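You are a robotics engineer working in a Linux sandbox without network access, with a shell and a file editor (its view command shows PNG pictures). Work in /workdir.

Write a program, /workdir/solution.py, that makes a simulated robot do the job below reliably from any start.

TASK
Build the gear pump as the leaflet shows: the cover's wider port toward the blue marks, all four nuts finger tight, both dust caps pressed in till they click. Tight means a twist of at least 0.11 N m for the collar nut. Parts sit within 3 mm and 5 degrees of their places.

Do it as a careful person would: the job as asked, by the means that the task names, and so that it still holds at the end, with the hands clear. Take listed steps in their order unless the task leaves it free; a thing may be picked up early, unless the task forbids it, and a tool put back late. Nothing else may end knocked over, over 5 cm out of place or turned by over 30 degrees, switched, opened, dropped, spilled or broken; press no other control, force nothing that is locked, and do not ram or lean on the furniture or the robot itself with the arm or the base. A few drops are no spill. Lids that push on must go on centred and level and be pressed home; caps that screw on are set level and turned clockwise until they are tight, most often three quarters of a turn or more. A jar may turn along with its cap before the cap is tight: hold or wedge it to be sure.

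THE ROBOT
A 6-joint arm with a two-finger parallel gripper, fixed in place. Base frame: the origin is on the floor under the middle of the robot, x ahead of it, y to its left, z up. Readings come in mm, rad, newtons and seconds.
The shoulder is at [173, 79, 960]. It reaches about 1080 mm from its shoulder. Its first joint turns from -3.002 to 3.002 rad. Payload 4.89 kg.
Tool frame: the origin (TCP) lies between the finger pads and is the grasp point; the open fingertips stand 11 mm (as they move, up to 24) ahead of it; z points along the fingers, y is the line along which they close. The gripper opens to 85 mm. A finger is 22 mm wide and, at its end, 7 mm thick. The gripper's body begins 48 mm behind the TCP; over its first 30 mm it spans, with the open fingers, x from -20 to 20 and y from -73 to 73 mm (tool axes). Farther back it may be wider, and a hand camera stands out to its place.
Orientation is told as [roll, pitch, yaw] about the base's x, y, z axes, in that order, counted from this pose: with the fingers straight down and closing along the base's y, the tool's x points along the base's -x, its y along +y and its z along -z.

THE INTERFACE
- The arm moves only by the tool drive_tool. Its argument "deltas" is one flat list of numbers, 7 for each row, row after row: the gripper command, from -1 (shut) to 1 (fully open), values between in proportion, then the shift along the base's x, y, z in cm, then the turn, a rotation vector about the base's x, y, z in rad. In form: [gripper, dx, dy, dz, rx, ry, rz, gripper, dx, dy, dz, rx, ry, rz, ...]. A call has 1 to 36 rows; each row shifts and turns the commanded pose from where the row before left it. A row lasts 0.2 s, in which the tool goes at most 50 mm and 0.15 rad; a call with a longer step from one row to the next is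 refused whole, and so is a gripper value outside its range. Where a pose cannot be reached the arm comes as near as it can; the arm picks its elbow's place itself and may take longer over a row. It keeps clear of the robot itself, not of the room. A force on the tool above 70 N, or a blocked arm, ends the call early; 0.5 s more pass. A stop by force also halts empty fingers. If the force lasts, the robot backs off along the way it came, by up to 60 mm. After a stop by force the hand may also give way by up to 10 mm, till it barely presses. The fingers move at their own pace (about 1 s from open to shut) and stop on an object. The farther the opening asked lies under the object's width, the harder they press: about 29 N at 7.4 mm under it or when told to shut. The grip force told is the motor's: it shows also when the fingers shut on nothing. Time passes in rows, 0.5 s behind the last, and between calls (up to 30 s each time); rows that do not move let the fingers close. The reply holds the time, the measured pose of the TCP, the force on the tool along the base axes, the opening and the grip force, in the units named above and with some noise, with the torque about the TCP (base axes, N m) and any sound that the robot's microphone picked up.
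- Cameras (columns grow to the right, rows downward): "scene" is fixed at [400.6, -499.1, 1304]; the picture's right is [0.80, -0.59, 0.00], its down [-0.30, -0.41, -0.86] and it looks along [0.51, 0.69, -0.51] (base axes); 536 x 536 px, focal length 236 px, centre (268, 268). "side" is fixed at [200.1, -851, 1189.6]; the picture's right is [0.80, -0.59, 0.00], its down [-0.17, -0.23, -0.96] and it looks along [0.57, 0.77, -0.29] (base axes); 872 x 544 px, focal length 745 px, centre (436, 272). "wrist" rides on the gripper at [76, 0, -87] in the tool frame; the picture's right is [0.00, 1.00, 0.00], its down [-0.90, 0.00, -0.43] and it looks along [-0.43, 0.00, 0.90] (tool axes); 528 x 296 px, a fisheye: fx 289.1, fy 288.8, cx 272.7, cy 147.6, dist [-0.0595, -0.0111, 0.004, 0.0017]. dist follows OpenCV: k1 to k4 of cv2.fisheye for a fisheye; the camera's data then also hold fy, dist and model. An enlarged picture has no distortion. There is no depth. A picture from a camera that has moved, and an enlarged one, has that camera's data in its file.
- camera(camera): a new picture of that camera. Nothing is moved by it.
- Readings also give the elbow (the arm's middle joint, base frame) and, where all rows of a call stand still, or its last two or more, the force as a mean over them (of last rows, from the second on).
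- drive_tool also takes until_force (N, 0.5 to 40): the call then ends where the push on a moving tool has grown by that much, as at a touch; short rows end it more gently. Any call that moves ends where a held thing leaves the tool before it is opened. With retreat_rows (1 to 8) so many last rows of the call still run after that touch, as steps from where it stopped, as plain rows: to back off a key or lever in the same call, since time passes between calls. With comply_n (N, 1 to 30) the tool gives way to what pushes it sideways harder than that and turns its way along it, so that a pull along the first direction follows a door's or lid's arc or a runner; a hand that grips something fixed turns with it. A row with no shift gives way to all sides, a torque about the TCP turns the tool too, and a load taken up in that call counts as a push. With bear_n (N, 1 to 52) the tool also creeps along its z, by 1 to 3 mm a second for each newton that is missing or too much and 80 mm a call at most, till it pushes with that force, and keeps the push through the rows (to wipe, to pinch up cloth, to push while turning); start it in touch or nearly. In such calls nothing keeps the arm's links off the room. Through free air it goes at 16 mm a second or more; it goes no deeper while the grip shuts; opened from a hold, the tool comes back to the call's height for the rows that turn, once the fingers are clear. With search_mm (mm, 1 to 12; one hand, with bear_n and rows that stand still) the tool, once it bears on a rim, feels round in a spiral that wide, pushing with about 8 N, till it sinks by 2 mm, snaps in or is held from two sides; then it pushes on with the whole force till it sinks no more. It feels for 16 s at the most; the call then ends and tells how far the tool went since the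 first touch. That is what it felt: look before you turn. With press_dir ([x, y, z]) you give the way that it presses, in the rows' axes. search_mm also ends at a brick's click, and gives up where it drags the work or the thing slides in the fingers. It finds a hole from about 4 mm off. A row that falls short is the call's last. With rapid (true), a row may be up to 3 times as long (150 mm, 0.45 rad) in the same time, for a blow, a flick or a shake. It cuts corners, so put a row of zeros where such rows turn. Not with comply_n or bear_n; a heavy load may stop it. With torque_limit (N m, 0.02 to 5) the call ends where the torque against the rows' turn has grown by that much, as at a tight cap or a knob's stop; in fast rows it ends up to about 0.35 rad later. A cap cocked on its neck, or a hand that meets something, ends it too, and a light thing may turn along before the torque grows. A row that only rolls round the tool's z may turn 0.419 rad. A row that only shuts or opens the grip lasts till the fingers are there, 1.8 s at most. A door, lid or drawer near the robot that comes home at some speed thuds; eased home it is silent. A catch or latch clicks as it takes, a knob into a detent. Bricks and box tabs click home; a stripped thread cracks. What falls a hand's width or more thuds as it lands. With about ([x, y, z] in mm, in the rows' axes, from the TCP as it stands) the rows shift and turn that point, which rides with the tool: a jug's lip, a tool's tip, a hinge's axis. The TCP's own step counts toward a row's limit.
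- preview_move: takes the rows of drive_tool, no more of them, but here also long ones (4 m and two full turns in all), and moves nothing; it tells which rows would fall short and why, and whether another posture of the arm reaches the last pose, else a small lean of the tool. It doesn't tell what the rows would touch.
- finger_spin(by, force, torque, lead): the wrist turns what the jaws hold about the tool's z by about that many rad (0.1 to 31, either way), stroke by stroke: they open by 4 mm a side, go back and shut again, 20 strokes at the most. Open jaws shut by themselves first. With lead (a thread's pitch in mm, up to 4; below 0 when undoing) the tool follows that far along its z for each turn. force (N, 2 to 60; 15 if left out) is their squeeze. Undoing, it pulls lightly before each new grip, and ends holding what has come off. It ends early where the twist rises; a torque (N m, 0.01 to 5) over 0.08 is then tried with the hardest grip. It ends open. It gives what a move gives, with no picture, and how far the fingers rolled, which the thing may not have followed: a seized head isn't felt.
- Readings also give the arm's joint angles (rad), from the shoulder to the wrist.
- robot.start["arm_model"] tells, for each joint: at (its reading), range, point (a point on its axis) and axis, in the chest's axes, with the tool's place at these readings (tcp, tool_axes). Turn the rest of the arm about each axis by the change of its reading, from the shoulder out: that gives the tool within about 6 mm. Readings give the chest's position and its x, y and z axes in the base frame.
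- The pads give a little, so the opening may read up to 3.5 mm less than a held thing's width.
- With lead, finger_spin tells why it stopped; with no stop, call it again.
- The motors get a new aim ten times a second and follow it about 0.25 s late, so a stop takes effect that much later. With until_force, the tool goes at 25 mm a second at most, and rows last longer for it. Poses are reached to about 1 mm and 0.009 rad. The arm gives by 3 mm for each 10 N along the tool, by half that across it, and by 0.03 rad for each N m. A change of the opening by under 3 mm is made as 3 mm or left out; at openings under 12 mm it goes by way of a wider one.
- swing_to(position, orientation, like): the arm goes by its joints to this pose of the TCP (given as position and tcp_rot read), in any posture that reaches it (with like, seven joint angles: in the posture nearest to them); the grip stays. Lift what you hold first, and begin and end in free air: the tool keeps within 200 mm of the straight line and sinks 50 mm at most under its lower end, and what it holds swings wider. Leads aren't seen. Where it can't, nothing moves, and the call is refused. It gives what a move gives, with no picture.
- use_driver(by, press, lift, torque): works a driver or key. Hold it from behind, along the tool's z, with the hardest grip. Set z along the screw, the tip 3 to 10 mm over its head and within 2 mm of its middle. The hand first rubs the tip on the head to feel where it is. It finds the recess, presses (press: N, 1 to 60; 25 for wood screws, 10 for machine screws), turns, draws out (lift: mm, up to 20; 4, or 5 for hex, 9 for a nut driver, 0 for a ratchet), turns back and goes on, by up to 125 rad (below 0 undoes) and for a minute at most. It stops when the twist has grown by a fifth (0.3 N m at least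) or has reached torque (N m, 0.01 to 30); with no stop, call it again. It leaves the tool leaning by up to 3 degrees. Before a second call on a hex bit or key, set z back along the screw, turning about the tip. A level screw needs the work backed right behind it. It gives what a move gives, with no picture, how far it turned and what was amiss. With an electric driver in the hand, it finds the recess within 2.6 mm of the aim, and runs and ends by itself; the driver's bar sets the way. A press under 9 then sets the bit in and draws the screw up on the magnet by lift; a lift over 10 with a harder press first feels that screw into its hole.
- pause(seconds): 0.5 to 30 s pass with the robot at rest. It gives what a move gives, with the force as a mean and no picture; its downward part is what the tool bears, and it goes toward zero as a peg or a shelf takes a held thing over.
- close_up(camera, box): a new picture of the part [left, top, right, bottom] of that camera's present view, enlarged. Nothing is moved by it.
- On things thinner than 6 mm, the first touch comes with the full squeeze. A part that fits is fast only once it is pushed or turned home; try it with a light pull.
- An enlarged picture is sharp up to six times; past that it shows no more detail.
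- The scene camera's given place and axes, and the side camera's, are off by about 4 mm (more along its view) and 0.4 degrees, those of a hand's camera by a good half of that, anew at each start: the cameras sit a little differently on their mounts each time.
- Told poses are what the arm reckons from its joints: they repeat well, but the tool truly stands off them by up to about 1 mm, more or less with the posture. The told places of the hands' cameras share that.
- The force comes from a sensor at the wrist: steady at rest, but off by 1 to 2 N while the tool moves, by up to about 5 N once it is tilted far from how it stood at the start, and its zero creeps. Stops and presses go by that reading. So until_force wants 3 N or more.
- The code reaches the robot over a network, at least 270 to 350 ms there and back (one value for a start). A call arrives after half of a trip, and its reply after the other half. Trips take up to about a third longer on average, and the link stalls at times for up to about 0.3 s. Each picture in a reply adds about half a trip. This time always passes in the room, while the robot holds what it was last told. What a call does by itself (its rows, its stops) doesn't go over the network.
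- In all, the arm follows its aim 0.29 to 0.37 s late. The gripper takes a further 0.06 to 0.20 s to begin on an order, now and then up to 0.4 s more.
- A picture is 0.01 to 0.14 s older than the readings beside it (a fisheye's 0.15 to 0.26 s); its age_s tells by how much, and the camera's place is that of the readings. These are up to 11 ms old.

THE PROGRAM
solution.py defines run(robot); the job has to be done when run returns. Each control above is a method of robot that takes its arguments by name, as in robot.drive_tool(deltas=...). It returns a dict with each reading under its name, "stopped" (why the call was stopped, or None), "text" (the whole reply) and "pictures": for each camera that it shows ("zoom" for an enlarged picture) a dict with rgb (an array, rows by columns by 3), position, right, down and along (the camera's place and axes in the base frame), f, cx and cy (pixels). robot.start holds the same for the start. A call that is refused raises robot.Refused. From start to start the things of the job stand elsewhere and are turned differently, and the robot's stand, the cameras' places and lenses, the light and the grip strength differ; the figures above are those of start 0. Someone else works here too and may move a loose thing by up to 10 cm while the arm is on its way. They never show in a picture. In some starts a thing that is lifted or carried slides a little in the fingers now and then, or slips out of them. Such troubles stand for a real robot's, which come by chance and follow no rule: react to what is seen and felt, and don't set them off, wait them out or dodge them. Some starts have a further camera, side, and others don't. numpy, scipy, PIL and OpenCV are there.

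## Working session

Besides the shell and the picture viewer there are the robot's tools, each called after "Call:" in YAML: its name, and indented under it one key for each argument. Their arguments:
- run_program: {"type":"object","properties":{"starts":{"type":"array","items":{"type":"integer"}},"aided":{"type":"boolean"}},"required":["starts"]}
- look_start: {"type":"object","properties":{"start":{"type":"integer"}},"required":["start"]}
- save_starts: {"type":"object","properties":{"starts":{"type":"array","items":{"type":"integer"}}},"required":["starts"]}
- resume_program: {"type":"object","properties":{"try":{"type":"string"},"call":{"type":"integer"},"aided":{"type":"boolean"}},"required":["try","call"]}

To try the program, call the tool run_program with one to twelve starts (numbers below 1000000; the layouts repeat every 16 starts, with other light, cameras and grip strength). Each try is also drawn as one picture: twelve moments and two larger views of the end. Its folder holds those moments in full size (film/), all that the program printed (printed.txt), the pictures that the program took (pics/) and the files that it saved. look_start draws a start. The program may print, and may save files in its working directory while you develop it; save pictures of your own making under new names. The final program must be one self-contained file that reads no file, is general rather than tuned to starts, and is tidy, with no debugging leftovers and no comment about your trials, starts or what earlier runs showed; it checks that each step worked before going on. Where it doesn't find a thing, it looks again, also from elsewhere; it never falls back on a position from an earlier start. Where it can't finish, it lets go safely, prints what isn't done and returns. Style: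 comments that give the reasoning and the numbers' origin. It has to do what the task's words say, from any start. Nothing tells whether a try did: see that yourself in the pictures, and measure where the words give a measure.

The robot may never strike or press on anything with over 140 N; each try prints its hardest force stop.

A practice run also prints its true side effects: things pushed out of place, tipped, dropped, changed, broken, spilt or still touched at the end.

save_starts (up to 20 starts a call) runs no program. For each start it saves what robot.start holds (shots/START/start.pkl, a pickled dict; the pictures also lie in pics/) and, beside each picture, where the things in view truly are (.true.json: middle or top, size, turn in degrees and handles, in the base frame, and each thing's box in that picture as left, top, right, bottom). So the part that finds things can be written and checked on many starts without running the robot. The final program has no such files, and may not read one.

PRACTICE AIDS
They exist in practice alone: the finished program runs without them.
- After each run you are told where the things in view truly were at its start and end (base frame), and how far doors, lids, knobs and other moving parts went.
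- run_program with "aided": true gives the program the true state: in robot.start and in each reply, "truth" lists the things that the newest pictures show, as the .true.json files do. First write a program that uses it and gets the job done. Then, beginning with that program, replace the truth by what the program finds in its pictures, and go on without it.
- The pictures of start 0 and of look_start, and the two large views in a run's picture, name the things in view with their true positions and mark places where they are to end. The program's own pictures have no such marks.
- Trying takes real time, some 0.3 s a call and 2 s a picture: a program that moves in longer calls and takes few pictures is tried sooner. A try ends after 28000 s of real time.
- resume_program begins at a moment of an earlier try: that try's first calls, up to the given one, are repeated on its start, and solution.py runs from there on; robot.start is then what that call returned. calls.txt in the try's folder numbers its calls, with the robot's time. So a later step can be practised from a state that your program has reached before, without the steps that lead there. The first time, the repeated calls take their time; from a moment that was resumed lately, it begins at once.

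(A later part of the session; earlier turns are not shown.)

```bash
cd /workdir && ls && wc -l src/*.py && cat dev/build.sh && cat dev/x_dbg.py && cat dev/inj.py && cat dev/e9.py
```

```text
__pycache__
dev
pics
runs
shots
solution.py
src
start0
    66 src/a_head.py
   294 src/b_shapes.py
   260 src/c_vision.py
   167 src/d_arm.py
   346 src/e_scene.py
   240 src/f_cell.py
   106 src/g_grips.py
   322 src/h_handle.py
   224 src/i_build.py
    11 src/z_run.py
  2036 total
#!/bin/bash
# build.sh [extra files]: solution.py from src plus development extras
cd /workdir; cat src/[a-y]_*.py "$@" > solution.py; python3 -m py_compile solution.py && echo built $(wc -l < solution.py) lines
import pickle,time,collections,traceback
np.set_printoptions(suppress=True,precision=2,linewidth=170)
OUT=[]; FITS=[]; TR=open('trace.txt','w'); CALLS=[0]
def tr(*a): print(*a,file=TR,flush=True)
_zoom=Arm.zoom
def _zoom2(self,box):
    v=_zoom(self,box); v.index=len(OUT)
    p=dict(v.picture); p['rgb']=cv2.imencode('.png',v.rgb)[1]
    OUT.append(dict(pic=p,tool=self.tool,mount=self.mount,w=self.opening,t=self.reply['time_s'],call=CALLS[0])); return v
Arm.zoom=_zoom2
def dump(**kw): pickle.dump(dict(views=OUT,fits=FITS,**kw),open('out.pkl','wb'))
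def extra(r): return [l for l in r['text'].split('\n') if l.split(':')[0] not in ('time_s','position','tcp_rot','ft_force','wrist_torque','gripper_width','gripper_force','joint angles','elbow','chest position','chest axes',"joints allow a turn about the tool's z of")]
class Spy:
    def __init__(s,robot): s.r=robot; s.start=robot.start; s.Refused=robot.Refused; s.arm=None
    def __getattr__(s,name):
        f=getattr(s.r,name)
        def g(**k):
            CALLS[0]+=1; r=f(**k)
            if name not in ('close_up','camera'):
                a=s.arm; T=pose(r['position'],Rotation.from_euler('xyz',r['tcp_rot']).as_matrix()@FINGERS_DOWN)
                opts={x:y for x,y in k.items() if x!='deltas'}
                tr('  #%d t%.0f'%(CALLS[0],r['time_s']),name[:6],len(k.get('deltas',[]))//7,opts or '','p',T[:3,3].round(1),'d',(T[:3,3]-a.aim[:3,3]).round(1),'r',(1000*turn_vector(T@inverse(a.aim))).round().astype(int),'F',np.round(r['ft_force'],1),'T',np.round(r['wrist_torque'],2),'w',r['gripper_width'],r['gripper_force'],(r['stopped'] or '')[:50],[l for l in extra(r) if not l.startswith(('mean f','stopped'))] or '')
            return r
        return g
_fit=fit
def fit(shape,frame,views,spread,solids=(),*a,**k):
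    import sys
    who=sys._getframe(1).f_code.co_name
    f,s=_fit(shape,frame,views,spread,solids,*a,**k)
    if who not in ('recognise','calibrate','<listcomp>','on_seat','fitted'):
        R=views[0].tool[:3,:3]; name=[q.name for q in KINDS if q.shape is shape][0]
        FITS.append(dict(who=who,kind=name,prior=frame,frame=f,view=views[0].index,support=s,solids=[(t.kind.name,t.frame) for t in solids]))
        tr(' fit%d'%(len(FITS)-1),who,name,'s %.2f'%s,'d(tool)',(R.T@(carry(f,shape.middle)-carry(frame,shape.middle))).round(2),'r',(1000*R.T@turn_vector(f@inverse(frame))).round().astype(int))
    return f,s
_rec=recognise
def recognise(kind,rest,frame,views,reach,solids):
    import sys
    t=_rec(kind,rest,frame,views,reach,solids)
    if sys._getframe(1).f_code.co_name=='<genexpr>':
        FITS.append(dict(who='look',kind=kind.name,prior=frame,frame=t.frame,view=views[0].index,support=t.support,solids=[(q.kind.name,q.frame) for q in solids]))
        tr(' fit%d'%(len(FITS)-1),'look',kind.name,rest,'s %.2f'%t.support,'like %.2f'%likeness(t,views,solids),'at',t.middle.round(1),'d',(t.middle-carry(frame,kind.shape.middle)).round(1))
    return t
_os=Builder.on_seat
def _os2(self,kind,seat,views,heights):
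    t=_os(self,kind,seat,views,heights)
    FITS.append(dict(who='on_seat',kind=kind.name,prior=seat,frame=t.frame,view=views[0].index,support=t.support,solids=[(q.kind.name,q.frame) for q in self.solids()]))
    tr(' fit%d'%(len(FITS)-1),'on_seat',kind.name,'s %.2f'%t.support,'d',(inverse(seat)@t.frame)[:3,3].round(1),'r',(1000*turn_vector(inverse(seat)@t.frame)).round().astype(int))
    return t
Builder.on_seat=_os2
_plan=Handler.plan
def _plan2(self,thing,grips,targets,*a):
    t0=time.process_time(); p=_plan(self,thing,grips,targets,*a)
    tr(' plan',thing.kind.name,'%.1fs'%(time.process_time()-t0),p and ('cost %.1f gap %.1f w %.1f z'%(p.grip.cost,p.gap,p.grip.width),p.grip.frame[:3,2].round(2).tolist(),'swivel %.2f %.2f'%(self.arm.kinematics.swivel(p.source@p.grip.frame),self.arm.kinematics.swivel(p.target@p.grip.frame)),'to',p.target[:3,3].round().tolist()))
    return p
Handler.plan=_plan2
ALL=collections.Counter({PIN:2,DRIVE:1,IDLER:1,THICK:1,THIN:1,CENTRE:1,COVER:1,NARROW:2,NUT:4,BLUE_CAP:1,RED_CAP:1})
KINDS=[*ALL,RACK,FIXTURE]
def pack(ts): return [(t.kind.name,t.frame,t.rest,t.support) for t in ts]
def state(c): return dict(mount=c.arm.mount,fixture=c.fixture and c.fixture.frame,rack=c.rack and c.rack.frame,clutter=c.clutter,bench=c.bench,loose=pack(c.loose),built=pack(c.built),call=CALLS[0])
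def spied(robot):
    s=Spy(robot); c=Builder(s); s.arm=c.arm; return c
def restore(c,st,start):
    K={k.name:k for k in KINDS}
    c.arm.mount=st['mount']; c.fixture=Thing(FIXTURE,st['fixture']); c.rack=Thing(RACK,st['rack']); c.clutter=st['clutter']; c.bench=st['bench']
    c.loose=[Thing(K[a],*b) for a,*b in st['loose']]; c.built=[Thing(K[a],*b) for a,*b in st['built']]
def resumed(robot,run,call):
    o=pickle.load(open('/workdir/runs/%s/out.pkl'%run,'rb')); st=[s for s in o['states'] if s['call']==call][-1]
    now=robot.start; s=Spy(robot); s.start=o['start']; c=Builder(s); s.arm=c.arm; restore(c,st,o['start']); CALLS[0]=call
    c.arm.read(now); c.arm.aim=c.arm.tool; c.arm.asked=c.arm.opening
    if 'held' in st:
        k=STEPS[len(c.built)][0]; c.held=Thing(k,st['held']); c.arm.asked=max(0,k.width-8)
    return c,st
INJ=dict(p=0.55,seen=None,mode=None,rows=0,steps=collections.Counter(),rng=None)
_spied=spied
def spied(robot):
    c=_spied(robot); real=robot.drive_tool
    INJ['rng']=rng=np.random.default_rng(int(np.asarray(robot.start['pictures']['wrist']['rgb']).sum())%100000)
    class R:
        start=robot.start; Refused=robot.Refused
        def __getattr__(s,n): return getattr(robot,n)
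        def drive_tool(s,deltas,**k):
            if not (c.held and c.arm.holds): return real(deltas=deltas,**k)
            if INJ['seen'] is not c.held:
                INJ['seen']=c.held; INJ['rows']=0; INJ['mode']=None; n=len(c.built)
                if rng.random()<INJ['p']*(0.15 if INJ['steps'][n] else 1)*(0.5 if c.held.kind is NUT else 1):
                    INJ['mode']=('rows',rng.integers(4,22)) if rng.random()<0.3 else ('near',rng.uniform(25,100))
            rows=np.array(deltas).reshape(-1,7); P=c.arm.tool[:3,3]+10*np.cumsum(rows[:,1:4],0)
            if INJ['mode'] and not (k and rows[:,3].sum()<=0):
                hit=(INJ['rows']+np.arange(len(rows))>=INJ['mode'][1]) if INJ['mode'][0]=='rows' else (length((P-c.fixture.middle)[:,:2])<INJ['mode'][1])&(length(rows[:,1:3])>0.1)
                if hit.any():
                    i=min(int(hit.argmax()),32); rows=np.vstack([rows,np.zeros((3,7))])[:i+3].copy(); rows[i:,0]=min(1,2*(c.arm.opening+12)/85-1); rows[i+2:,1:]=0
                    INJ['mode']=None; INJ['steps'][len(c.built)]+=1
                    r=dict(real(deltas=rows.ravel().tolist())); r['stopped']='INJ'; return r
            INJ['rows']+=len(rows)
            return real(deltas=deltas,**k)
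    c.robot.r=R(); return c
STATES=[]
_do=Builder.do_step
def _do2(self,kind,place,trouble):
    if trouble: tr('TROUBLE',trouble[-1])
    else: STATES.append(state(self))
    tr('STEP',len(self.built),kind.name)
    return _do(self,kind,place,trouble)
Builder.do_step=_do2
_survey=Cell.survey
def _survey2(self,w):
    tr('SURVEY'); _survey(self,w); have=collections.Counter(t.kind for t in self.loose)
    m=[k.name for k in collections.Counter(w)-have]; tr('SURVEYED missing',m)
    if m or self.surveys>1: print(' survey',self.surveys,'missing',m)
Cell.survey=_survey2
_seek=Cell.seek
def _seek2(self,kind,p,reach):
    tr('SEEK',kind.name,p,reach); n=len(OUT); t0=time.process_time()
    SEEKS.append(dict(kind=kind.name,place=p,reach=reach,first=n,now=[(id(t),t.kind.name,t.frame) for t in self.solids()],memory=[(v.index,[(id(t),t.kind.name,t.frame) for t in ts]) for v,ts in self.memory],state=state(self))); KEEP.extend(self.solids())
    r=_seek(self,kind,p,reach); SEEKS[-1]['last']=len(OUT); t=self.loose[-1]
    SEEKS[-1]['found']=r and (t.frame,t.rest,t.edges)
    tr('SOUGHT%d'%(len(SEEKS)-1),'%.0fs'%(time.process_time()-t0),r and (t.rest,t.middle.round().tolist(),'z',t.frame[:3,2].round(2).tolist(),round(float(t.support),2)))
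    if not r or t.rest=='askew': print('  seek%d'%(len(SEEKS)-1),kind.name,r and ((inverse(self.fixture.frame)@np.r_[t.middle,1])[:3].round().tolist(),'up %.2f'%t.frame[2,2],round(float(t.support),2)))
    return r
Cell.seek=_seek2; SEEKS=[]; KEEP=[]
for _n in ('plan_any','plan_push'):
    def _mk(n,f):
        def g(self,thing):
            t0=time.process_time(); p=f(self,thing)
            tr(' '+n,thing.kind.name,'%.1fs'%(time.process_time()-t0),p and (('cost %.1f gap %.1f w %.1f z'%(p.grip.cost,p.gap,p.grip.width),(p.source@p.grip.frame)[:3,2].round(2).tolist()) if n=='plan_any' else (p[0][:3,3].round().tolist(),p[0][:3,2].round(2).tolist(),(p[1]-p[0])[:3,3].round().tolist())))
            if n=='plan_push': print('  push',thing.kind.name,bool(p))
            return p
        return g
    setattr(Handler,_n,_mk(_n,getattr(Handler,_n)))
def finish(c):
    t0=time.process_time()
    try:
        c.build(); print('BUILT')
    except Trouble as e: print('STOPPED',e,len(c.built))
    except Exception: traceback.print_exc(); print('CRASH',traceback.format_exc()[-600:])
    try: c.retire()
    finally: dump(start=c.robot.start,states=STATES,seeks=SEEKS,**state(c))
    print(' '.join('%.1f/%.2f'%((inverse(c.fixture.frame)@t.frame)[2,3]-s[3]-40*(s[0] in CAPS),t.support) for t,s in zip(c.built,STEPS)),'cpu %.0f'%(time.process_time()-t0))
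def run(robot): finish(spied(robot))
```

```bash
cd /workdir && cat src/a_head.py src/b_shapes.py
```

```text
"""Build the gear pump: find each part with the hand camera, set it in the leaflet's order, check it.

Lengths are in mm, angles in rad, forces in N.  A pose is a 4 x 4 matrix in the base frame unless
its name says otherwise.  Every part's own z is its upward axis when built in, with 0 at its foot.
"""
import functools
import itertools

import cv2
import numpy as np
from scipy.ndimage import grey_dilation, maximum_filter1d
from scipy.spatial.transform import Rotation

X, Y, Z = np.eye(3)
HALF_TURN = np.diag([-1.0, -1.0, 1.0, 1.0])
RANDOM = np.random.default_rng(0)


# ------------------------------------------------------------------------------------- geometry

def turn(vector):
    return Rotation.from_rotvec(vector).as_matrix()


def turn_vector(matrix):
    return Rotation.from_matrix(matrix[:3, :3]).as_rotvec()


def pose(point=(0, 0, 0), axes=np.eye(3)):
    result = np.eye(4)
    result[:3, :3], result[:3, 3] = axes, point
    return result


def inverse(frame):
    return pose(-frame[:3, :3].T @ frame[:3, 3], frame[:3, :3].T)


def carry(frame, points):
    """Points given in `frame`, told in the frame that `frame` stands in."""
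    return np.asarray(points, float) @ frame[:3, :3].T + frame[:3, 3]


def shifted(frame, vector):
    return pose(frame[:3, 3] + vector, frame[:3, :3])


def heading(vector):
    return np.arctan2(vector[1], vector[0])


def level(angle):
    return np.array([np.cos(angle), np.sin(angle), 0.0])


def wrap(angle, period=2 * np.pi):
    return (angle + period / 2) % period - period / 2


def length(vector):
    return np.linalg.norm(vector, axis=-1)


def angle_between(a, b):
    return np.arccos(np.clip(a @ b / (length(a) * length(b)), -1, 1))


# --------------------------------------------------------------------------------------- shapes

def circle(radius, x=0.0, y=0.0):
    a = np.linspace(0, 2 * np.pi, max(24, int(6 * radius)), endpoint=False)
    return np.c_[x + radius * np.cos(a), y + radius * np.sin(a)]


def oblong(half_x, half_y, corner, x=0.0, y=0.0):
    points = []
    for k, (sx, sy) in enumerate(((1, 1), (-1, 1), (-1, -1), (1, -1))):
        for a in (k + np.linspace(0, 1, 6)) * np.pi / 2:
            points.append((x + sx * (half_x - corner) + corner * np.cos(a),
                           y + sy * (half_y - corner) + corner * np.sin(a)))
    return np.array(points)


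def hexagon(flats):
    """Two flats face along y."""
    return np.array([level(a)[:2] for a in np.arange(6) * np.pi / 3]) * flats / np.sqrt(3)


def toothed():
    """Ten teeth, one of them along x; a flank is given as (radius, half width)."""
    flank = [(9.3, 1.55), (11.75, 1.75), (13.5, 1.4), (15.0, 0.6)]
    tooth = np.array([(r, -w, 0) for r, w in flank] + [(r, w, 0) for r, w in flank[::-1]])
    return np.vstack([tooth @ turn(Z * k * np.pi / 5).T for k in range(10)])[:, :2]


def cavity(radius, apart):
    """Two overlapping bores."""
    half = np.pi - np.arccos(apart / radius)
    arc = np.array([level(a)[:2] * radius + (apart, 0) for a in np.linspace(-half, half, 60)[:-1]])
    return np.vstack([arc, -arc])


def lattice(low, high, spacing):
    """Points that fill a box, its faces included."""
    ticks = [np.linspace(a, b, int(np.ceil((b - a) / spacing)) + 1) for a, b in zip(low, high)]
    return np.stack(np.meshgrid(*ticks), -1).reshape(-1, len(ticks))


def through_box(points, rays, low, high):
    """How far along each ray it enters and leaves the box."""
    hits = (np.array([low, high])[:, None] - points) / np.where(np.abs(rays) < 1e-9, 1e-9, rays)
    return np.maximum(hits.min(0).max(1), 0.6), hits.max(0).min(1)


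class Prism:
    """An outline drawn out from `low` to `high`, with through holes and bevelled ends."""

    def __init__(self, outline, low, high, holes=(), bevel=(0, 0), marks=()):
        self.outline, self.low, self.high = outline, low, high
        self.holes, self.bevel, self.marks = holes, bevel, marks


class Shape:
    """A union of prisms that can tell which of its edges a camera sees."""
    CELL = 0.25

    def __init__(self, *prisms, spacing=1.0):
        self.prisms, self.spacing = prisms, spacing
        self.cuts = np.unique([z for p in prisms for z in (p.low, p.high)]).astype(float)
        self.half = np.abs(np.vstack([p.outline for p in prisms])).max(axis=0)
        self.height = self.cuts[-1]
        self.middle = Z * (self.cuts[0] + self.cuts[-1]) / 2
        self.radius = length(np.r_[self.half, self.height - self.middle[2]])
        self.rims = np.vstack([rim for p in prisms for rim in self._rims(p)])
        self.slabs = np.array([self._slab(z) for z in (self.cuts[1:] + self.cuts[:-1]) / 2])
        self.corners = [np.vstack([np.c_[p.outline, np.full(len(p.outline), z)] for z in (p.low, p.high)])
                        for p in prisms]
        cells = lattice(np.r_[-self.half, self.cuts[0]] + 0.5, np.r_[self.half, self.height] - 0.5, 1.3 * spacing)
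        self.filling = cells[self.contains(cells)]

    def walls(self):
        """For each prism, points all over its outer wall."""
        return [np.array([np.r_[xy, z] for xy in self._samples(p.outline, 0.5)[0]
                          for z in np.linspace(p.low + p.bevel[0] / 2, p.high - p.bevel[1] / 2,
                                               int(2 * (p.high - p.low)) + 2)]) for p in self.prisms]

    @staticmethod
    def _samples(loop, spacing):
        """Evenly spread points of a closed line, and its direction at each."""
        sides = np.roll(loop, -1, axis=0) - loop
        ends = np.cumsum(length(sides))
        count = max(12, int(ends[-1] / spacing))
        at = (np.arange(count) + 0.5) * ends[-1] / count
        k = np.searchsorted(ends, at)
        along = sides[k] / length(sides[k])[:, None]
        return loop[k] + sides[k] - along * (ends[k] - at)[:, None], along

    def _rims(self, prism):
        """Rows of: point, direction, and the normals of the two faces that meet there."""
        loops = [(prism.outline, 1)] + [(h, -1) for h in prism.holes] + [(m, 0) for m in prism.marks]
        for loop, side in loops:
            xy, along = self._samples(loop, self.spacing)
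            flat = np.zeros((len(xy), 1))
            wall = side * np.c_[along[:, 1], -along[:, 0], flat]
            for z, up, bevel in ((prism.low, -1, prism.bevel[0]), (prism.high, 1, prism.bevel[1])):
                point, face = np.c_[xy, flat + z], np.c_[flat, flat, flat + up]
                if side == 1 and bevel:
                    slope = (wall + face) / np.sqrt(2)
                    yield np.c_[point - wall * bevel, along, flat, face, slope]
                    yield np.c_[point - face * bevel, along, flat, wall, slope]
                elif side or up == 1:
                    yield np.c_[point, along, flat, face, wall if side == 1 else face]

    def _slab(self, z):
        """The section at height z as a raster, a cell thinner so that no face hides itself."""
        raster = np.zeros((2 * self.half[::-1] / self.CELL).astype(int) + 9, np.uint8)
        for prism in (p for p in self.prisms if p.low < z < p.high):
            for loop, value in [(prism.outline, 1)] + [(h, 0) for h in prism.holes]:
                cells = (loop + self.half) / self.CELL + 4
                cv2.fillPoly(raster, [np.round(cells * 16).astype(np.int32)], value, shift=4)
        return cv2.erode(raster, np.ones((5, 5), np.uint8)).astype(bool)

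    def contains(self, points):
        slab = np.searchsorted(self.cuts, points[..., 2]) - 1
        near = (slab >= 0) & (slab < len(self.slabs)) & (np.abs(points[..., :2]) < self.half).all(-1)
        cell = ((points[near][:, :2] + self.half) / self.CELL + 4.5).astype(int)
        near[near] = self.slabs[slab[near], cell[:, 1], cell[:, 0]]
        return near

    def hides(self, points, eye):
        """Which of the points (own frame) lie behind this shape for a camera at `eye`."""
        ray = (eye - points) / length(eye - points)[:, None]
        enter, leave = through_box(points, ray, np.r_[-self.half, self.cuts[0]], np.r_[self.half, self.height])
        hidden = leave > enter
        if hidden.any():
            span = (leave - enter)[hidden, None]
            steps = enter[hidden, None] + span * np.linspace(0, 1, int(min(span.max(), 70)) + 3)
            marched = points[hidden, None] + ray[hidden, None] * steps[..., None]
            hidden[hidden] = self.contains(marched).any(axis=1)
        return hidden

    def edges(self, eye):
        """Points and directions of the rims and outlines that are seen from `eye` (own frame)."""
        ray = (eye - self.rims[:, :3]) / length(eye - self.rims[:, :3])[:, None]
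        facing = np.maximum((ray * self.rims[:, 6:9]).sum(1), (ray * self.rims[:, 9:]).sum(1)) > 0.06
        found = [self.rims[facing, :6]]
        for prism in self.prisms:
            sides = np.roll(prism.outline, -1, axis=0) - prism.outline
            to_eye = eye[:2] - prism.outline
            front = sides[:, 1] * to_eye[:, 0] > sides[:, 0] * to_eye[:, 1]
            for corner in prism.outline[front != np.roll(front, 1)]:
                steep = length(eye[:2] - corner) / length(eye - np.r_[corner, prism.high])
                step = self.spacing / max(steep, 0.05)
                zs = np.arange(prism.low + prism.bevel[0] + step / 2, prism.high - prism.bevel[1], step)
                found.append(np.array([np.r_[corner, z, Z] for z in zs]).reshape(-1, 6))
        found = np.vstack(found)
        found = found[~self.hides(found[:, :3], eye)]
        return found[:, :3], found[:, 3:]


# ---------------------------------------------------------------------------------------- parts

# Colours, as the logarithms of red / green and blue / green less those of the bench's paint.
UNSEEN, GREEN, GREY, WARM, RED, BLUE = range(6)
HUES = [(GREY, 0.22, 0.15), (WARM, 0.45, -0.2), (WARM, 0.4, -0.7), (RED, 1.1, 0.0), (BLUE, -0.3, 0.6)]


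class Kind:
    """A sort of thing, and how it is gripped when it stands the right way up.

    The fingers close along its own y on `width`, their tips at its own height `tips`.  It looks the
    same after a turn by `period` (0 if round).  On its side it rests on the rim `lying`: that rim's
    height and radius, and the angle by which the top end droops.  A plate's side is its short end.
    """

    def __init__(self, name, shape, colour, period, width=0.0, tips=0.0, lying=None, reversible=False):
        self.name, self.shape, self.colour, self.period = name, shape, colour, period
        self.width, self.tips, self.reversible = width, tips, reversible
        self.rests = {"standing": np.eye(4)}
        if lying:
            at, radius, droop = lying
            axes = turn(Y * droop) @ (np.c_[Y, Z, X] if period < np.pi else np.c_[Z, -Y, X])
            self.rests["lying"] = pose(turn(Y * droop) @ (-at, 0, radius), axes)
        if width and not reversible:
            self.rests["inverted"] = pose(Z * shape.height, turn(X * np.pi))


# All sizes were measured on enlarged pictures of the parts, rectified onto their faces.  The pump's
# frame has its origin on top of the base plate, between the bores, and x toward the blue marks.
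STUDS = [(34, 20), (-34, -20), (34, -20), (-34, 20)]  # crosswise, the order for the nuts
STUD_TOP = 76.1
DOWEL, BORE = 36.0, 12.75
BENCH = 740.0  # height of the bench top
DECK = 46.0  # top of the base plate over the bench
WIDE_PORT, NARROW_PORT = 13.3, -13.9
RACK_TOP = 38.7
TOOTH = np.pi / 5
PLATE = oblong(43.8, 28.9, 7)
STUD_HOLES = [circle(4.4, x, y) for x, y in STUDS]
PLATE_HOLES = STUD_HOLES + [circle(4.25, x) for x in (DOWEL, -DOWEL)]


def shaft_gear(below):
    return Shape(Prism(circle(6), 0, below, bevel=(1.5, 0)), Prism(toothed(), below, below + 19.6),
                 Prism(circle(6), below + 19.6, below + 46.5, bevel=(0, 1.5)))


def plate(height, **details):
    return Shape(Prism(PLATE, 0, height, **details), spacing=1.5)


def dust_cap(plug, flange, head):
    return Shape(Prism(circle(plug), 0, 8.5, bevel=(1.3, 0)), Prism(circle(flange), 8.5, 10.5),
                 Prism(circle(head), 10.5, 22.9), spacing=0.8)


FIXTURE = Kind("base", Shape(
    Prism(oblong(95.1, 50.2, 7), -DECK, -38.2, marks=[oblong(8, 25, 2, 82), oblong(18, 7, 2, 52, 41.4)]),
    *[Prism(oblong(10.6, 29.7, 1, x), -38.2, -19.2) for x in (52.8, -52.8)],
    Prism(oblong(65.9, 32.7, 10), -19.2, 0,
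          holes=[circle(r, side * x) for r, x in ((4.1, DOWEL), (6.2, BORE)) for side in (1, -1)]),
    *[Prism(circle(8.8, x), 0, 1.5) for x in (56, -56)],
    *[Prism(circle(3.7, x, y), 0, STUD_TOP, bevel=(0, 1.3)) for x, y in STUDS], spacing=1.5), GREY, 2 * np.pi)
FIXTURE.rests["standing"] = pose(Z * DECK)
# The tops of the fixture's bolt heads, which stand at any turn and so give no edges to go by.
BOLTS = [np.c_[circle(7.5, side * x, y), np.full(45, z + 7)] for side in (1, -1)
         for x, y, z in ((82.5, 38, -38.2), (82.5, -38, -38.2), (56, 0, 0))]
RACK = Kind("rack", Shape(Prism(oblong(97.3, 22.5, 2), 0, RACK_TOP, holes=[
    circle(r, x) for r, x in ((6.6, -71.3), (6.6, -15.7), (4.9, 32.3), (4.9, 74.3))]), spacing=2), WARM, 2 * np.pi)
PIN = Kind("dowel pin", Shape(Prism(circle(4), 0, 61, bevel=(1.5, 1.5)), spacing=0.7), GREY, 0,
           width=8, tips=46, lying=(30.5, 4, 0), reversible=True)
DRIVE = Kind("drive gear", shaft_gear(32.7), GREY, TOOTH, width=12, tips=59, lying=(42.5, 14.4, 0))
IDLER = Kind("idler gear", shaft_gear(12.7), GREY, TOOTH, width=12, tips=39, lying=(22.5, 14.4, 0))
THICK = Kind("thick housing", plate(19.9, holes=PLATE_HOLES + [cavity(15.43, BORE)]), GREY, np.pi,
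             width=57.8, tips=4, lying=(10, 43.8, 0), reversible=True)
THIN = Kind("thin housing", plate(10, holes=PLATE_HOLES + [cavity(15.43, BORE)]), GREY, np.pi,
            width=57.8, tips=1.5, reversible=True)
CENTRE = Kind("centre plate", plate(10, holes=PLATE_HOLES + [circle(6.27, x) for x in (BORE, -BORE)]), WARM, np.pi,
              width=57.8, tips=1.5, reversible=True)
COVER = Kind("cover", plate(23.7, holes=STUD_HOLES, marks=[
    circle(r, x) for r, x in ((9.5, WIDE_PORT), (12.7, WIDE_PORT), (6.7, NARROW_PORT), (10.15, NARROW_PORT))]),
    GREY, 2 * np.pi, width=57.8, tips=6, lying=(12, 43.8, 0))
NARROW = Kind("narrow gear", Shape(Prism(toothed(), 0, 9.5, holes=[circle(6.4)])), GREY, TOOTH,
              width=28.9, tips=1.8, reversible=True)
NUT = Kind("collar nut", Shape(Prism(circle(8.55), 0, 1.75), Prism(hexagon(13), 1.75, 16.4, holes=[circle(4)]),
                               spacing=0.7), WARM, np.pi / 3, width=13, tips=4.5, lying=(1.75, 8.55, 0.14))
BLUE_CAP = Kind("blue cap", dust_cap(9.2, 11.5, 9.7), BLUE, 0, width=19.4, tips=12, lying=(10.5, 11.5, 0.14))
RED_CAP = Kind("red cap", dust_cap(6.5, 8.95, 7.4), RED, 0, width=14.8, tips=12, lying=(10.5, 8.95, 0.12))
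PLATES, SHAFTS, CAPS = (THICK, THIN, CENTRE, COVER), (DRIVE, IDLER), (BLUE_CAP, RED_CAP)
# What the rack holds: the kind, the hole's place along the rack, and the height of the part's foot.
RACK_HOLES = [(DRIVE, -71.3, RACK_TOP - 32.7), (IDLER, -15.7, RACK_TOP - 12.7), (PIN, 32.3, 5.0), (PIN, 74.3, 5.0)]
# Outlines hardly tell one end from the other, but tones do: the cover is darker just inside its wide
# port than opposite, beside the narrow one, and the fixture is bluer at its marks.
TELLTALES = {COVER.shape: (np.c_[circle(8.1, WIDE_PORT), np.full(48, 23.7)], (0, 0, -1)),
             FIXTURE.shape: (np.vstack([lattice((76, -22, -38), (88, 22, -38), 5),
                                        lattice((37, 37, -38), (67, 46, -38), 5)]), (-1, 1, 0))}


def alike(kind):
    """The kinds that it may be taken for from afar."""
    return next((group for group in (PLATES, SHAFTS) if kind in group), (kind,))


class Thing:
    """A thing at a pose, in one of its kind's rests or else "askew".

    How well pictures bear it out, from 0 to 1, is told by its `edges`, and in all by its `support`.
    """

    def __init__(self, kind, frame, rest="standing", support=0.0):
        self.kind, self.shape, self.frame, self.rest = kind, kind.shape, frame, rest
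        self.support = self.edges = support

    @property
    def middle(self):
        return carry(self.frame, self.shape.middle)

    @property
    def blocks(self):
        return [carry(self.frame, corners) for corners in self.shape.corners]

    @property
    def top(self):
        return max(block[:, 2].max() for block in self.blocks)

    @property
    def bottom(self):
        return min(block[:, 2].min() for block in self.blocks)

    @property
    def on_bench(self):
        return self.bottom < BENCH + 2.5

    def points(self, count):
        return carry(self.frame, self.shape.filling[::len(self.shape.filling) // count + 1])

    def hides(self, points, eye):
        back = inverse(self.frame)
        return self.shape.hides(carry(back, points), carry(back, eye))
```

```bash
cd /workdir && cat src/c_vision.py src/d_arm.py
```

```text
# ------------------------------------------------------------------------- pictures and fitting

def disc(radius):
    return cv2.getStructuringElement(cv2.MORPH_ELLIPSE, (2 * int(radius) + 1,) * 2)


def slopes(image, least_grain):
    """An image's slopes along x and y, in units of its grain.  Most of it is plain, so that is the median."""
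    both = [cv2.Sobel(image, cv2.CV_32F, *order, scale=1 / 8) for order in ((1, 0), (0, 1))]
    return np.array(both) / np.float32(max(np.median(length(np.dstack(both))), least_grain))


def edgeness(dx, dy, nx, ny):
    """Slope across an edge of that normal, less the slope along it."""
    return np.maximum(length(dx * nx + dy * ny) - length(dx * ny - dy * nx), 0)


class View:
    """A picture whose camera sits at `mount` on `tool`; `hand` lists the hand's boxes on that tool."""

    def __init__(self, picture, tool, mount=np.eye(4), hand=()):
        self.picture, self.tool, self.frame, self.hand = picture, tool, tool @ mount, hand
        self.rgb = np.asarray(picture["rgb"])
        self.size = np.array(self.rgb.shape[1::-1])
        self.focal = np.array([picture["f"], picture.get("fy", picture["f"])])
        self.centre = np.array([picture["cx"], picture["cy"]]) - 0.5
        self.lens = picture.get("dist")
        # The root evens out the contrast of edges on dark and on bright parts.
        self.slope = slopes(cv2.GaussianBlur(np.sqrt(self.rgb.astype(np.float32) / 255), (0, 0), 0.9), 0.0012)

    @property
    def eye(self):
        return self.frame[:3, 3]

    def _bend(self, angle):
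        return angle * (1 + sum(k * angle ** (2 * i + 2) for i, k in enumerate(self.lens)))

    def project(self, points):
        local = (points - self.eye) @ self.frame[:3, :3]
        if self.lens is None:
            scale = 1 / np.maximum(local[..., 2], 1e-3)
        else:
            out = np.maximum(length(local[..., :2]), 1e-9)
            scale = self._bend(np.arctan2(out, local[..., 2])) / out
        return self.centre + self.focal * local[..., :2] * scale[..., None]

    def onto(self, pixels, z):
        """Where the rays through these pixels meet the level z."""
        flat = (np.asarray(pixels, float) - self.centre) / self.focal
        if self.lens is not None:
            angle = out = np.maximum(length(flat), 1e-9)
            for _ in range(8):
                angle = angle + out - self._bend(angle)
            flat = flat * (np.tan(angle) / out)[..., None]
        ray = np.concatenate([flat, np.ones_like(flat[..., :1])], -1) @ self.frame[:3, :3].T
        return self.eye + ray * ((z - self.eye[2]) / ray[..., 2:])

    def inside(self, pixels, border=2):
        return ((pixels >= border) & (pixels < self.size - 1 - border)).all(-1)

    def scale(self, point):
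        """Pixels to the mm at that point."""
        step = self.project(np.array([point, point + self.frame[:3, 0]]))
        return length(step[1] - step[0])

    def sample(self, image, pixels):
        pixels = np.asarray(pixels, np.float32)
        return cv2.remap(image, pixels[..., 0], pixels[..., 1], cv2.INTER_LINEAR)

    def unhidden(self, points, solids=()):
        seen = np.ones(len(points), bool)
        local = carry(inverse(self.tool), points)
        rays = carry(inverse(self.tool), self.eye) - local
        for low, high in self.hand:
            enter, leave = through_box(local, rays / length(rays)[:, None], low - 0.3, high + 0.3)
            seen &= leave < enter
        for thing in solids:
            seen &= ~thing.hides(points, self.eye)
        return seen

    def shows(self, points, solids):
        """The share of the points that are in the picture and not hidden."""
        return (self.inside(self.project(points), 6) & self.unhidden(points, solids)).mean()

    def silhouette(self, clouds, border):
        """Which pixels the clouds' convex hulls cover, with `border` pixels to spare."""
        mask = np.zeros(self.rgb.shape[:2], np.uint8)
        for cloud in clouds:
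            cloud = cloud[(cloud - self.eye) @ self.frame[:3, 2] > 10]
            if len(cloud):
                cv2.fillConvexPoly(mask, cv2.convexHull(np.round(self.project(cloud)).astype(np.int32)), 1)
        return cv2.dilate(mask, disc(border)) > 0

    def tones(self):
        """For each pixel, the logarithms of red / green, blue / green and green."""
        soft = np.log(cv2.GaussianBlur(self.rgb.astype(np.float32), (0, 0), 1.0) + 6)  # +6 calms dark pixels
        return np.dstack([soft[..., ::2] - soft[..., 1:2], soft[..., 1]])

    def hue_slope(self):
        return slopes(cv2.GaussianBlur(self.tones[..., :2], (0, 0), 0.8), 0.002)

    def colours(self):
        """Each pixel's colour class.  Hues count from the bench's, which takes out the camera's cast."""
        hue = self.tones[..., :2].copy()
        paint = hue[(hue[..., 0] < -0.14) & (hue[..., 1] < 0.03) & (hue[..., 1] > hue[..., 0])]
        hue -= np.median(paint, axis=0) if len(paint) > 0.03 * self.size.prod() else (-0.27, -0.11)
        nearest = np.argmin([length(hue - np.float32(known[1:])) for known in HUES], axis=0)
        colours = np.array([known[0] for known in HUES], np.uint8)[nearest]
        colours[length(hue) < 0.13] = GREEN  # shade and gloss move the paint's hue by up to 0.1
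        colours[self.silhouette([carry(self.tool, lattice(*box, 15)) for box in self.hand], 8)] = UNSEEN
        return colours

    def changes(self, old):
        """For each pixel, from 0 to 1, how plainly it differs from an older picture from the same place."""
        pixels = old.project(self.onto(np.dstack(np.meshgrid(*map(np.arange, self.size))), BENCH + DECK))
        then = old.sample(old.tones, pixels)
        now = self.tones - np.median(self.tones - then, axis=(0, 1))  # the camera may set its exposure anew
        # Edges may lie two pixels apart.  Shadows only darken, and grain makes up to 4 %.
        more, less = now - cv2.dilate(then, disc(2)), cv2.erode(then, disc(2)) - now
        off = np.maximum(more * (1.5, 1.5, 0.7), less * (1.5, 1.5, 0.3)).max(axis=-1)
        return np.clip((off - 0.04) / 0.1, 0, 1) * old.inside(pixels)

    def outline(self, shape, frame, solids=()):
        """The shape's edge points that are seen (own frame), their pixels and normals there."""
        points, along = shape.edges(carry(inverse(frame), self.eye))
        pixels = self.project(carry(frame, points))
        keep = self.inside(pixels) & self.unhidden(carry(frame, points), solids)
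        along = self.project(carry(frame, points[keep] + 0.1 * along[keep])) - pixels[keep]
        normals = np.c_[along[:, 1], -along[:, 0]] / np.maximum(length(along), 1e-9)[:, None]
        return points[keep], pixels[keep], normals

    def slope_for(self, shape, frame):
        """The highlights along a fallen pin are stronger than its outline, which only the hue shows."""
        return self.hue_slope if shape is PIN.shape and abs(frame[2, 2]) < 0.9 else self.slope

    def match(self, shape, frame, reach, solids=()):
        """For each seen edge point, the picture's edge within `reach` mm across it."""
        points, pixels, normals = self.outline(shape, frame, solids)
        if len(points) < 8:
            return np.zeros((0, 3)), np.zeros((0, 2)), np.zeros((0, 2)), np.zeros(0)
        span = max(reach * self.scale(carry(frame, shape.middle)), 1.5)
        steps = np.arange(-np.ceil(2 * span) - 1, np.ceil(2 * span) + 2) / 2
        across = pixels[:, None] + normals[:, None] * steps[:, None]
        dx, dy = (self.sample(image, across) for image in self.slope_for(shape, frame))
        strength = edgeness(dx, dy, normals[:, :1, None], normals[:, 1:, None])
        before, here, after = strength[:, :-2], strength[:, 1:-1], strength[:, 2:]
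        worth = (here > before) * (here >= after) * here / (here + 6)
        k = (worth * np.exp(-(steps[1:-1] / span) ** 2)).argmax(axis=1)
        before, here, after, worth = (a[np.arange(len(k)), k] for a in (before, here, after, worth))
        offset = steps[k + 1] + 0.25 * (after - before) / np.maximum(2 * here - before - after, 1e-6)
        return points, pixels + normals * np.where(worth > 0, offset, 0)[:, None], normals, worth

    def misses(self, frame, matches):
        """How far (mm) the matched edges lie from where the pose puts them."""
        points, targets, normals, _ = matches
        if not len(points):
            return np.zeros(0)
        points = carry(frame, points)
        return ((self.project(points) - targets) * normals).sum(1) / self.scale(points.mean(axis=0))

    def shows_reversed(self, shape, frame, solids):
        """Whether the thing is plainly the other way round from this pose."""
        if shape not in TELLTALES or angle_between(frame[:3, 2], self.eye - frame[:3, 3]) > 1.2:
            return False
        (points, tone), itself = TELLTALES[shape], carry(inverse(frame), self.eye)
        means = []
        for side in (points, points * (-1, -1, 1)):
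            side = carry(frame, side[~shape.hides(side, itself)])
            pixels = self.project(side)[self.inside(self.project(side)) & self.unhidden(side, solids)]
            if len(pixels) < 12:
                return False
            means.append(np.median(self.sample(self.tones, pixels[None]) @ tone))
        return means[0] < means[1] - 0.3  # the right way round, the first is greater by 0.6 or more

    def support(self, shape, frame, solids=()):
        """The share of the seen edge points that lie on a plain edge of the picture."""
        matches = self.match(shape, frame, 0.6, solids)
        if not len(matches[0]) or self.shows_reversed(shape, frame, solids):
            return 0.0
        allowed = max(0.45, 0.9 / self.scale(carry(frame, shape.middle)))
        return float(np.mean((np.abs(self.misses(frame, matches)) < allowed) & (matches[3] > 0.3)))

    def search(self, shape, frames, reach, solids=(), best=3):
        """Slide each pose over the bench by up to `reach`; the best as (score, pose)."""
        middle = carry(frames[0], shape.middle)
        shrink = min(1.0, 1.5 / self.scale(middle))  # cells of 0.7 mm are fine enough to start a fit
        span = int(np.ceil(reach * self.scale(middle) * shrink))
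        around = int(1.3 * shape.radius * self.scale(middle) + span / shrink) + 4
        low = np.clip(self.project(middle).astype(int) - around, 0, self.size - 8)
        high = np.clip(self.project(middle).astype(int) + around, low + 8, self.size)
        dx, dy = self.slope_for(shape, frames[0])[:, low[1]:high[1], low[0]:high[0]]
        maps = []
        for a in np.arange(8) * np.pi / 8:
            edge = edgeness(dx, dy, *level(a)[:2].astype(np.float32)).astype(np.float32)
            edge = cv2.dilate(edge / (edge + 6), np.ones((int(1 / shrink) | 1,) * 2, np.uint8))
            edge = cv2.resize(edge, None, fx=shrink, fy=shrink, interpolation=cv2.INTER_AREA)
            edge = cv2.GaussianBlur(edge, (0, 0), 0.7)
            # Less its surroundings, so that clutter scores no better than a plain bench.
            maps.append(np.pad(edge - 0.7 * cv2.GaussianBlur(edge, (0, 0), 4), span + 1))
        windows = np.lib.stride_tricks.sliding_window_view(np.array(maps), (2 * span + 1,) * 2, (1, 2))
        found = []
        for frame in frames:
            _, pixels, normals = self.outline(shape, frame, solids)
            cells = np.round((pixels - low + 0.5) * shrink + 0.5).astype(int)
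            keep = ((cells >= 0) & (cells < windows.shape[2:0:-1])).all(1)
            if keep.sum() < 8:
                continue
            bins = np.round(heading(normals[keep].T) * 8 / np.pi).astype(int) % 8
            scores = windows[bins, cells[keep, 1], cells[keep, 0]].sum(axis=0) / (keep.sum() + 10)
            slide = (np.array(np.unravel_index(scores.argmax(), scores.shape))[::-1] - span) / shrink
            middle = carry(frame, shape.middle)
            moved = self.onto(self.project(middle) + slide, middle[2])
            found.append((float(scores.max()), shifted(frame, moved - middle)))
        return sorted(found, key=lambda item: -item[0])[:best]


def settle(misses, worth, state, spread, tolerance):
    """Robust least squares for a state whose entries are expected within `spread` of zero."""
    free = np.flatnonzero(spread)
    state = state.copy()
    base = misses(state)
    slopes = np.array([(misses(state + 0.01 * spread * (np.arange(len(state)) == k)) - base) / 0.01
                       for k in free]).T
    step = np.zeros(len(free))
    for _ in range(5):
        # Neighbouring edge points share their errors, so each counts as good to 1 mm only.
        weight = worth / (1 + ((base + slopes @ step) / tolerance) ** 2) ** 2
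        step = -np.linalg.solve(slopes.T * weight @ slopes + np.eye(len(free)),
                                slopes.T * weight @ base + state[free] / spread[free])
    state[free] += step * spread[free]
    return state


def nudged(frame, state, pivot, axes=np.eye(3)):
    """The pose shifted by state[:3] and turned about `pivot` by state[3:], both along `axes`."""
    rotation = turn(axes @ state[3:6])
    return pose(pivot + rotation @ (frame[:3, 3] - pivot) + axes @ state[:3], rotation @ frame[:3, :3])


def fit(shape, frame, views, spread, solids=(), axes=np.eye(3), reaches=(1.8, 1.2, 0.8, 0.6)):
    """Draw a pose onto the pictures' edges.  Returns the pose and its support."""
    pivot, state, spread = carry(frame, shape.middle), np.zeros(6), np.array(spread, float)
    for reach in reaches:
        matches = [view.match(shape, nudged(frame, state, pivot, axes), reach, solids) for view in views]
        worth = np.concatenate([m[3] for m in matches])
        if not len(worth):
            return frame, 0.0

        def misses(trial):
            placed = nudged(frame, trial, pivot, axes)
            return np.concatenate([view.misses(placed, m) for view, m in zip(views, matches)])

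        state = settle(misses, worth, state, spread, 0.8 * reach)
    frame = nudged(frame, state, pivot, axes)
    return frame, float(np.mean([view.support(shape, frame, solids) for view in views]))


# ------------------------------------------------------------------------------------------ arm

FINGERS_DOWN = np.diag([-1.0, 1.0, -1.0])
FULL_OPENING = 85.0
LINK_RADIUS = 62.0  # of the forearm and the wrist, with the 6 mm that the arm's model may be off


def hand_axes(yaw, tilt=0.0):
    """Fingers down, the camera looking toward `yaw`; a tilt swings the fingertips that way."""
    return turn(Z * yaw) @ turn(-Y * tilt) @ FINGERS_DOWN


def fingertip(opening):
    """How far the fingertips stand ahead of the TCP: they ride on links of 57 mm."""
    return np.sqrt(57.15 ** 2 - (opening / 2 - 5) ** 2) - 32.5


def hand_boxes(opening):
    """The hand as boxes in the tool frame, measured on pictures of it from two sides.

    The last three, the two cameras' housings and the gripper's base, are out of the camera's view.
    """
    y, z = opening / 2, fingertip(opening)
    finger = [((-11, y, z - 38), (11, y + 6.8, z)),  # pad
              ((-7.5, y + 6.8, z - 38), (7.5, y + 14.5, z - 6)),  # its back
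              ((-14, y, z - 60), (14, y + 18, z - 38)),  # knuckles
              ((-14, y + 18, z - 60), (14, y + 34, z - 44)),
              ((-19.5, 0, z - 78), (19.5, min(y + 44, 73), z - 60)),  # links
              ((-19.5, 0, -105), (19.5, 73, z - 78))]
    other = [((a[0], -b[1], a[2]), (b[0], -a[1], b[2])) for a, b in finger]
    return np.array(finger + other + [((-20, -25, -105), (20, 25, -48)), ((-57, -20, -122), (-30, 20, -84)),
                                      ((38, -16, -125), (101, 16, -84)), ((-38, -38, -150), (38, 38, -104))])


class Kinematics:
    """The arm's joints as the robot describes them, for many postures at once."""

    def __init__(self, start):
        model = start["arm_model"]
        chest = pose(start["chest position"], np.array(start["chest axes"]).T)
        self.at, self.limits = np.array(model["at"]), np.array(model["range"])
        self.points = carry(chest, model["point"])
        self.axes = np.array(model["axis"]) @ chest[:3, :3].T
        self.tool = chest @ pose(model["tcp"], np.array(model["tool_axes"]).T)
        self.foot = np.r_[self.points[0, :2], BENCH]

    def forward(self, joints):
        """Tool poses, and each joint's point and axis."""
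        moved = np.tile(np.eye(4), (len(joints), 1, 1))
        points, axes = [], []
        for point, axis, angle in zip(self.points, self.axes, (joints - self.at).T):
            points.append(moved[:, :3, :3] @ point + moved[:, :3, 3])
            axes.append(moved[:, :3, :3] @ axis)
            step = np.tile(np.eye(4), (len(joints), 1, 1))
            step[:, :3, :3] = turn(angle[:, None] * axis)
            step[:, :3, 3] = point - step[:, :3, :3] @ point
            moved = moved @ step
        return moved @ self.tool, np.stack(points, 1), np.stack(axes, 1)

    def swivel(self, tools):
        """How far the hand is turned from having its camera on the side of the arm."""
        return wrap(heading(tools[..., :3, 1].T) - np.pi / 2 - heading((tools[..., :3, 3] - self.foot).T))

    def solve(self, tools):
        """Joint angles in the starting posture's family, and which of the poses they reach."""
        tools = np.asarray(tools)
        joints = np.tile(self.at, (len(tools), 1))
        joints[:, 0] += wrap(heading((tools[:, :3, 3] - self.points[0]).T)
                             - heading(self.tool[:3, 3] - self.points[0]))
        for _ in range(40):
            now, points, axes = self.forward(joints)
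            twist = Rotation.from_matrix(tools[:, :3, :3] @ now[:, :3, :3].transpose(0, 2, 1)).as_rotvec()
            error = np.c_[tools[:, :3, 3] - now[:, :3, 3], 200 * twist]
            if np.abs(error).max() < 0.2:
                break
            slopes = np.concatenate([np.cross(axes, now[:, None, :3, 3] - points), 200 * axes], -1)
            step = np.linalg.solve(slopes @ slopes.transpose(0, 2, 1) + 25 * np.eye(7),
                                   slopes @ error[..., None])[..., 0]
            joints += step / np.maximum(1, np.abs(step).max(1, keepdims=True) / 0.4)
            joints[:, 6] = wrap(joints[:, 6])
            joints[:, 3] = np.maximum(joints[:, 3], 0.16)  # a stretched elbow has no reach to spare
        spare = np.minimum(joints - self.limits[:, 0], self.limits[:, 1] - joints)
        return joints, (length(error) < 1.5) & (spare.min(axis=1) > -1e-6) & (spare[:, 6] > 0.07)

    def spines(self, tools):
        """Points along the axes of the forearm and the wrist's links at each pose, and which poses are reached."""
        joints, reached = self.solve(tools)
        points = self.forward(joints)[1]
        # The last link runs 100 mm along the tool's z to the wrist's corner.
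        bends = [points[:, 6], points[:, 6] - 100 * tools[:, :3, 2], points[:, 5], points[:, 4], points[:, 3]]
        return np.hstack([np.linspace(a, b, 20, axis=1) for a, b in zip(bends, bends[1:])]), reached


class Arm:
    """Moves by poses rather than rows, and takes pictures with the hand camera."""

    def __init__(self, robot):
        self.robot, self.kinematics, self.heard = robot, Kinematics(robot.start), []
        self.read(robot.start)
        self.aim, self.asked, self.foot = self.tool, FULL_OPENING, self.kinematics.foot
        self.lens = robot.start["pictures"]["wrist"]
        self.mount = inverse(self.tool) @ self.told(self.lens)

    @staticmethod
    def told(picture):
        axes = Rotation.from_matrix(np.c_[picture["right"], picture["down"], picture["along"]])
        return pose(picture["position"], axes.as_matrix())

    def read(self, reply):
        self.reply = reply
        self.tool = pose(reply["position"],
                         Rotation.from_euler("xyz", reply["tcp_rot"]).as_matrix() @ FINGERS_DOWN)
        self.force, self.opening = np.array(reply["ft_force"]), reply["gripper_width"]
        self.heard += [line for line in reply["text"].splitlines() if line.startswith("heard")]
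        return reply

    @property
    def holds(self):
        """The motor also pulls when the fingers are shut on nothing."""
        return self.reply["gripper_force"] > 4 and self.opening > 1.5

    def go(self, *goals, opening=None, stride=40.0, swing=0.12, rest=0, **options):
        """Straight through the goals, `stride` mm a row.  False if the move was cut short."""
        self.asked = self.asked if opening is None else float(np.clip(opening, 0, FULL_OPENING))
        grip = 2 * self.asked / FULL_OPENING - 1
        rows = []
        for goal in goals:
            shift, twist = goal[:3, 3] - self.aim[:3, 3], turn_vector(goal @ inverse(self.aim))
            count = int(np.ceil(max(length(shift) / stride, length(twist) / swing, 1)))
            # The robot rounds each row to 0.1 mm; rounding the running sum keeps that from adding up.
            path = np.round(np.linspace(0 * shift, shift, count + 1), 1)
            twist = np.round(twist / count, 4)
            rows += [[grip, *(step / 10), *twist] for step in np.diff(path, axis=0)]
            self.aim = pose(self.aim[:3, 3] + path[-1], turn(twist * count) @ self.aim[:3, :3])
        rows += [[grip, 0, 0, 0, 0, 0, 0]] * rest
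        for k in range(0, len(rows), 36):
            reply = self.read(self.robot.drive_tool(deltas=np.ravel(rows[k:k + 36]).tolist(), **options))
            if reply["stopped"] or "out of reach" in reply["text"] or "leant on" in reply["text"]:
                self.aim = self.tool
                return False
        if "bear_n" in options:
            self.aim = self.tool
        return True

    def trim_aim(self):
        """In free air the tool is where it was aimed, to 0.3 mm; what is left tells how far the count is off."""
        off = np.r_[self.tool[:3, 3] - self.aim[:3, 3], turn_vector(self.tool @ inverse(self.aim))]
        self.aim = nudged(self.aim, off * (0.3 if length(off) < 1.2 else 1), self.aim[:3, 3])

    def spin(self, **options):
        """Turn a nut stroke by stroke.  True if the twist rose to the torque asked for."""
        reply = self.read(self.robot.finger_spin(**options))
        self.aim, self.asked = self.tool, self.opening
        return "rose to the torque" in (reply["stopped"] or "")

    def zoom(self, box):
        picture = self.robot.close_up(camera="wrist", box=[float(x) for x in box])["pictures"]["zoom"]
        return View({**picture, "box": box}, self.tool, self.mount, hand_boxes(self.opening)[:-3])

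    def picture(self, point, radius):
        """The hand camera's view, enlarged to `radius` mm around a point."""
        wide = View(self.lens, self.tool, self.mount)
        # Below 88 px across, six times enlarged, there is no more detail.
        half = np.clip(radius * wide.scale(point), 44, 130)
        middle = np.clip(wide.project(point), half, wide.size - half)
        return self.zoom(np.r_[middle - half, middle + half])
```

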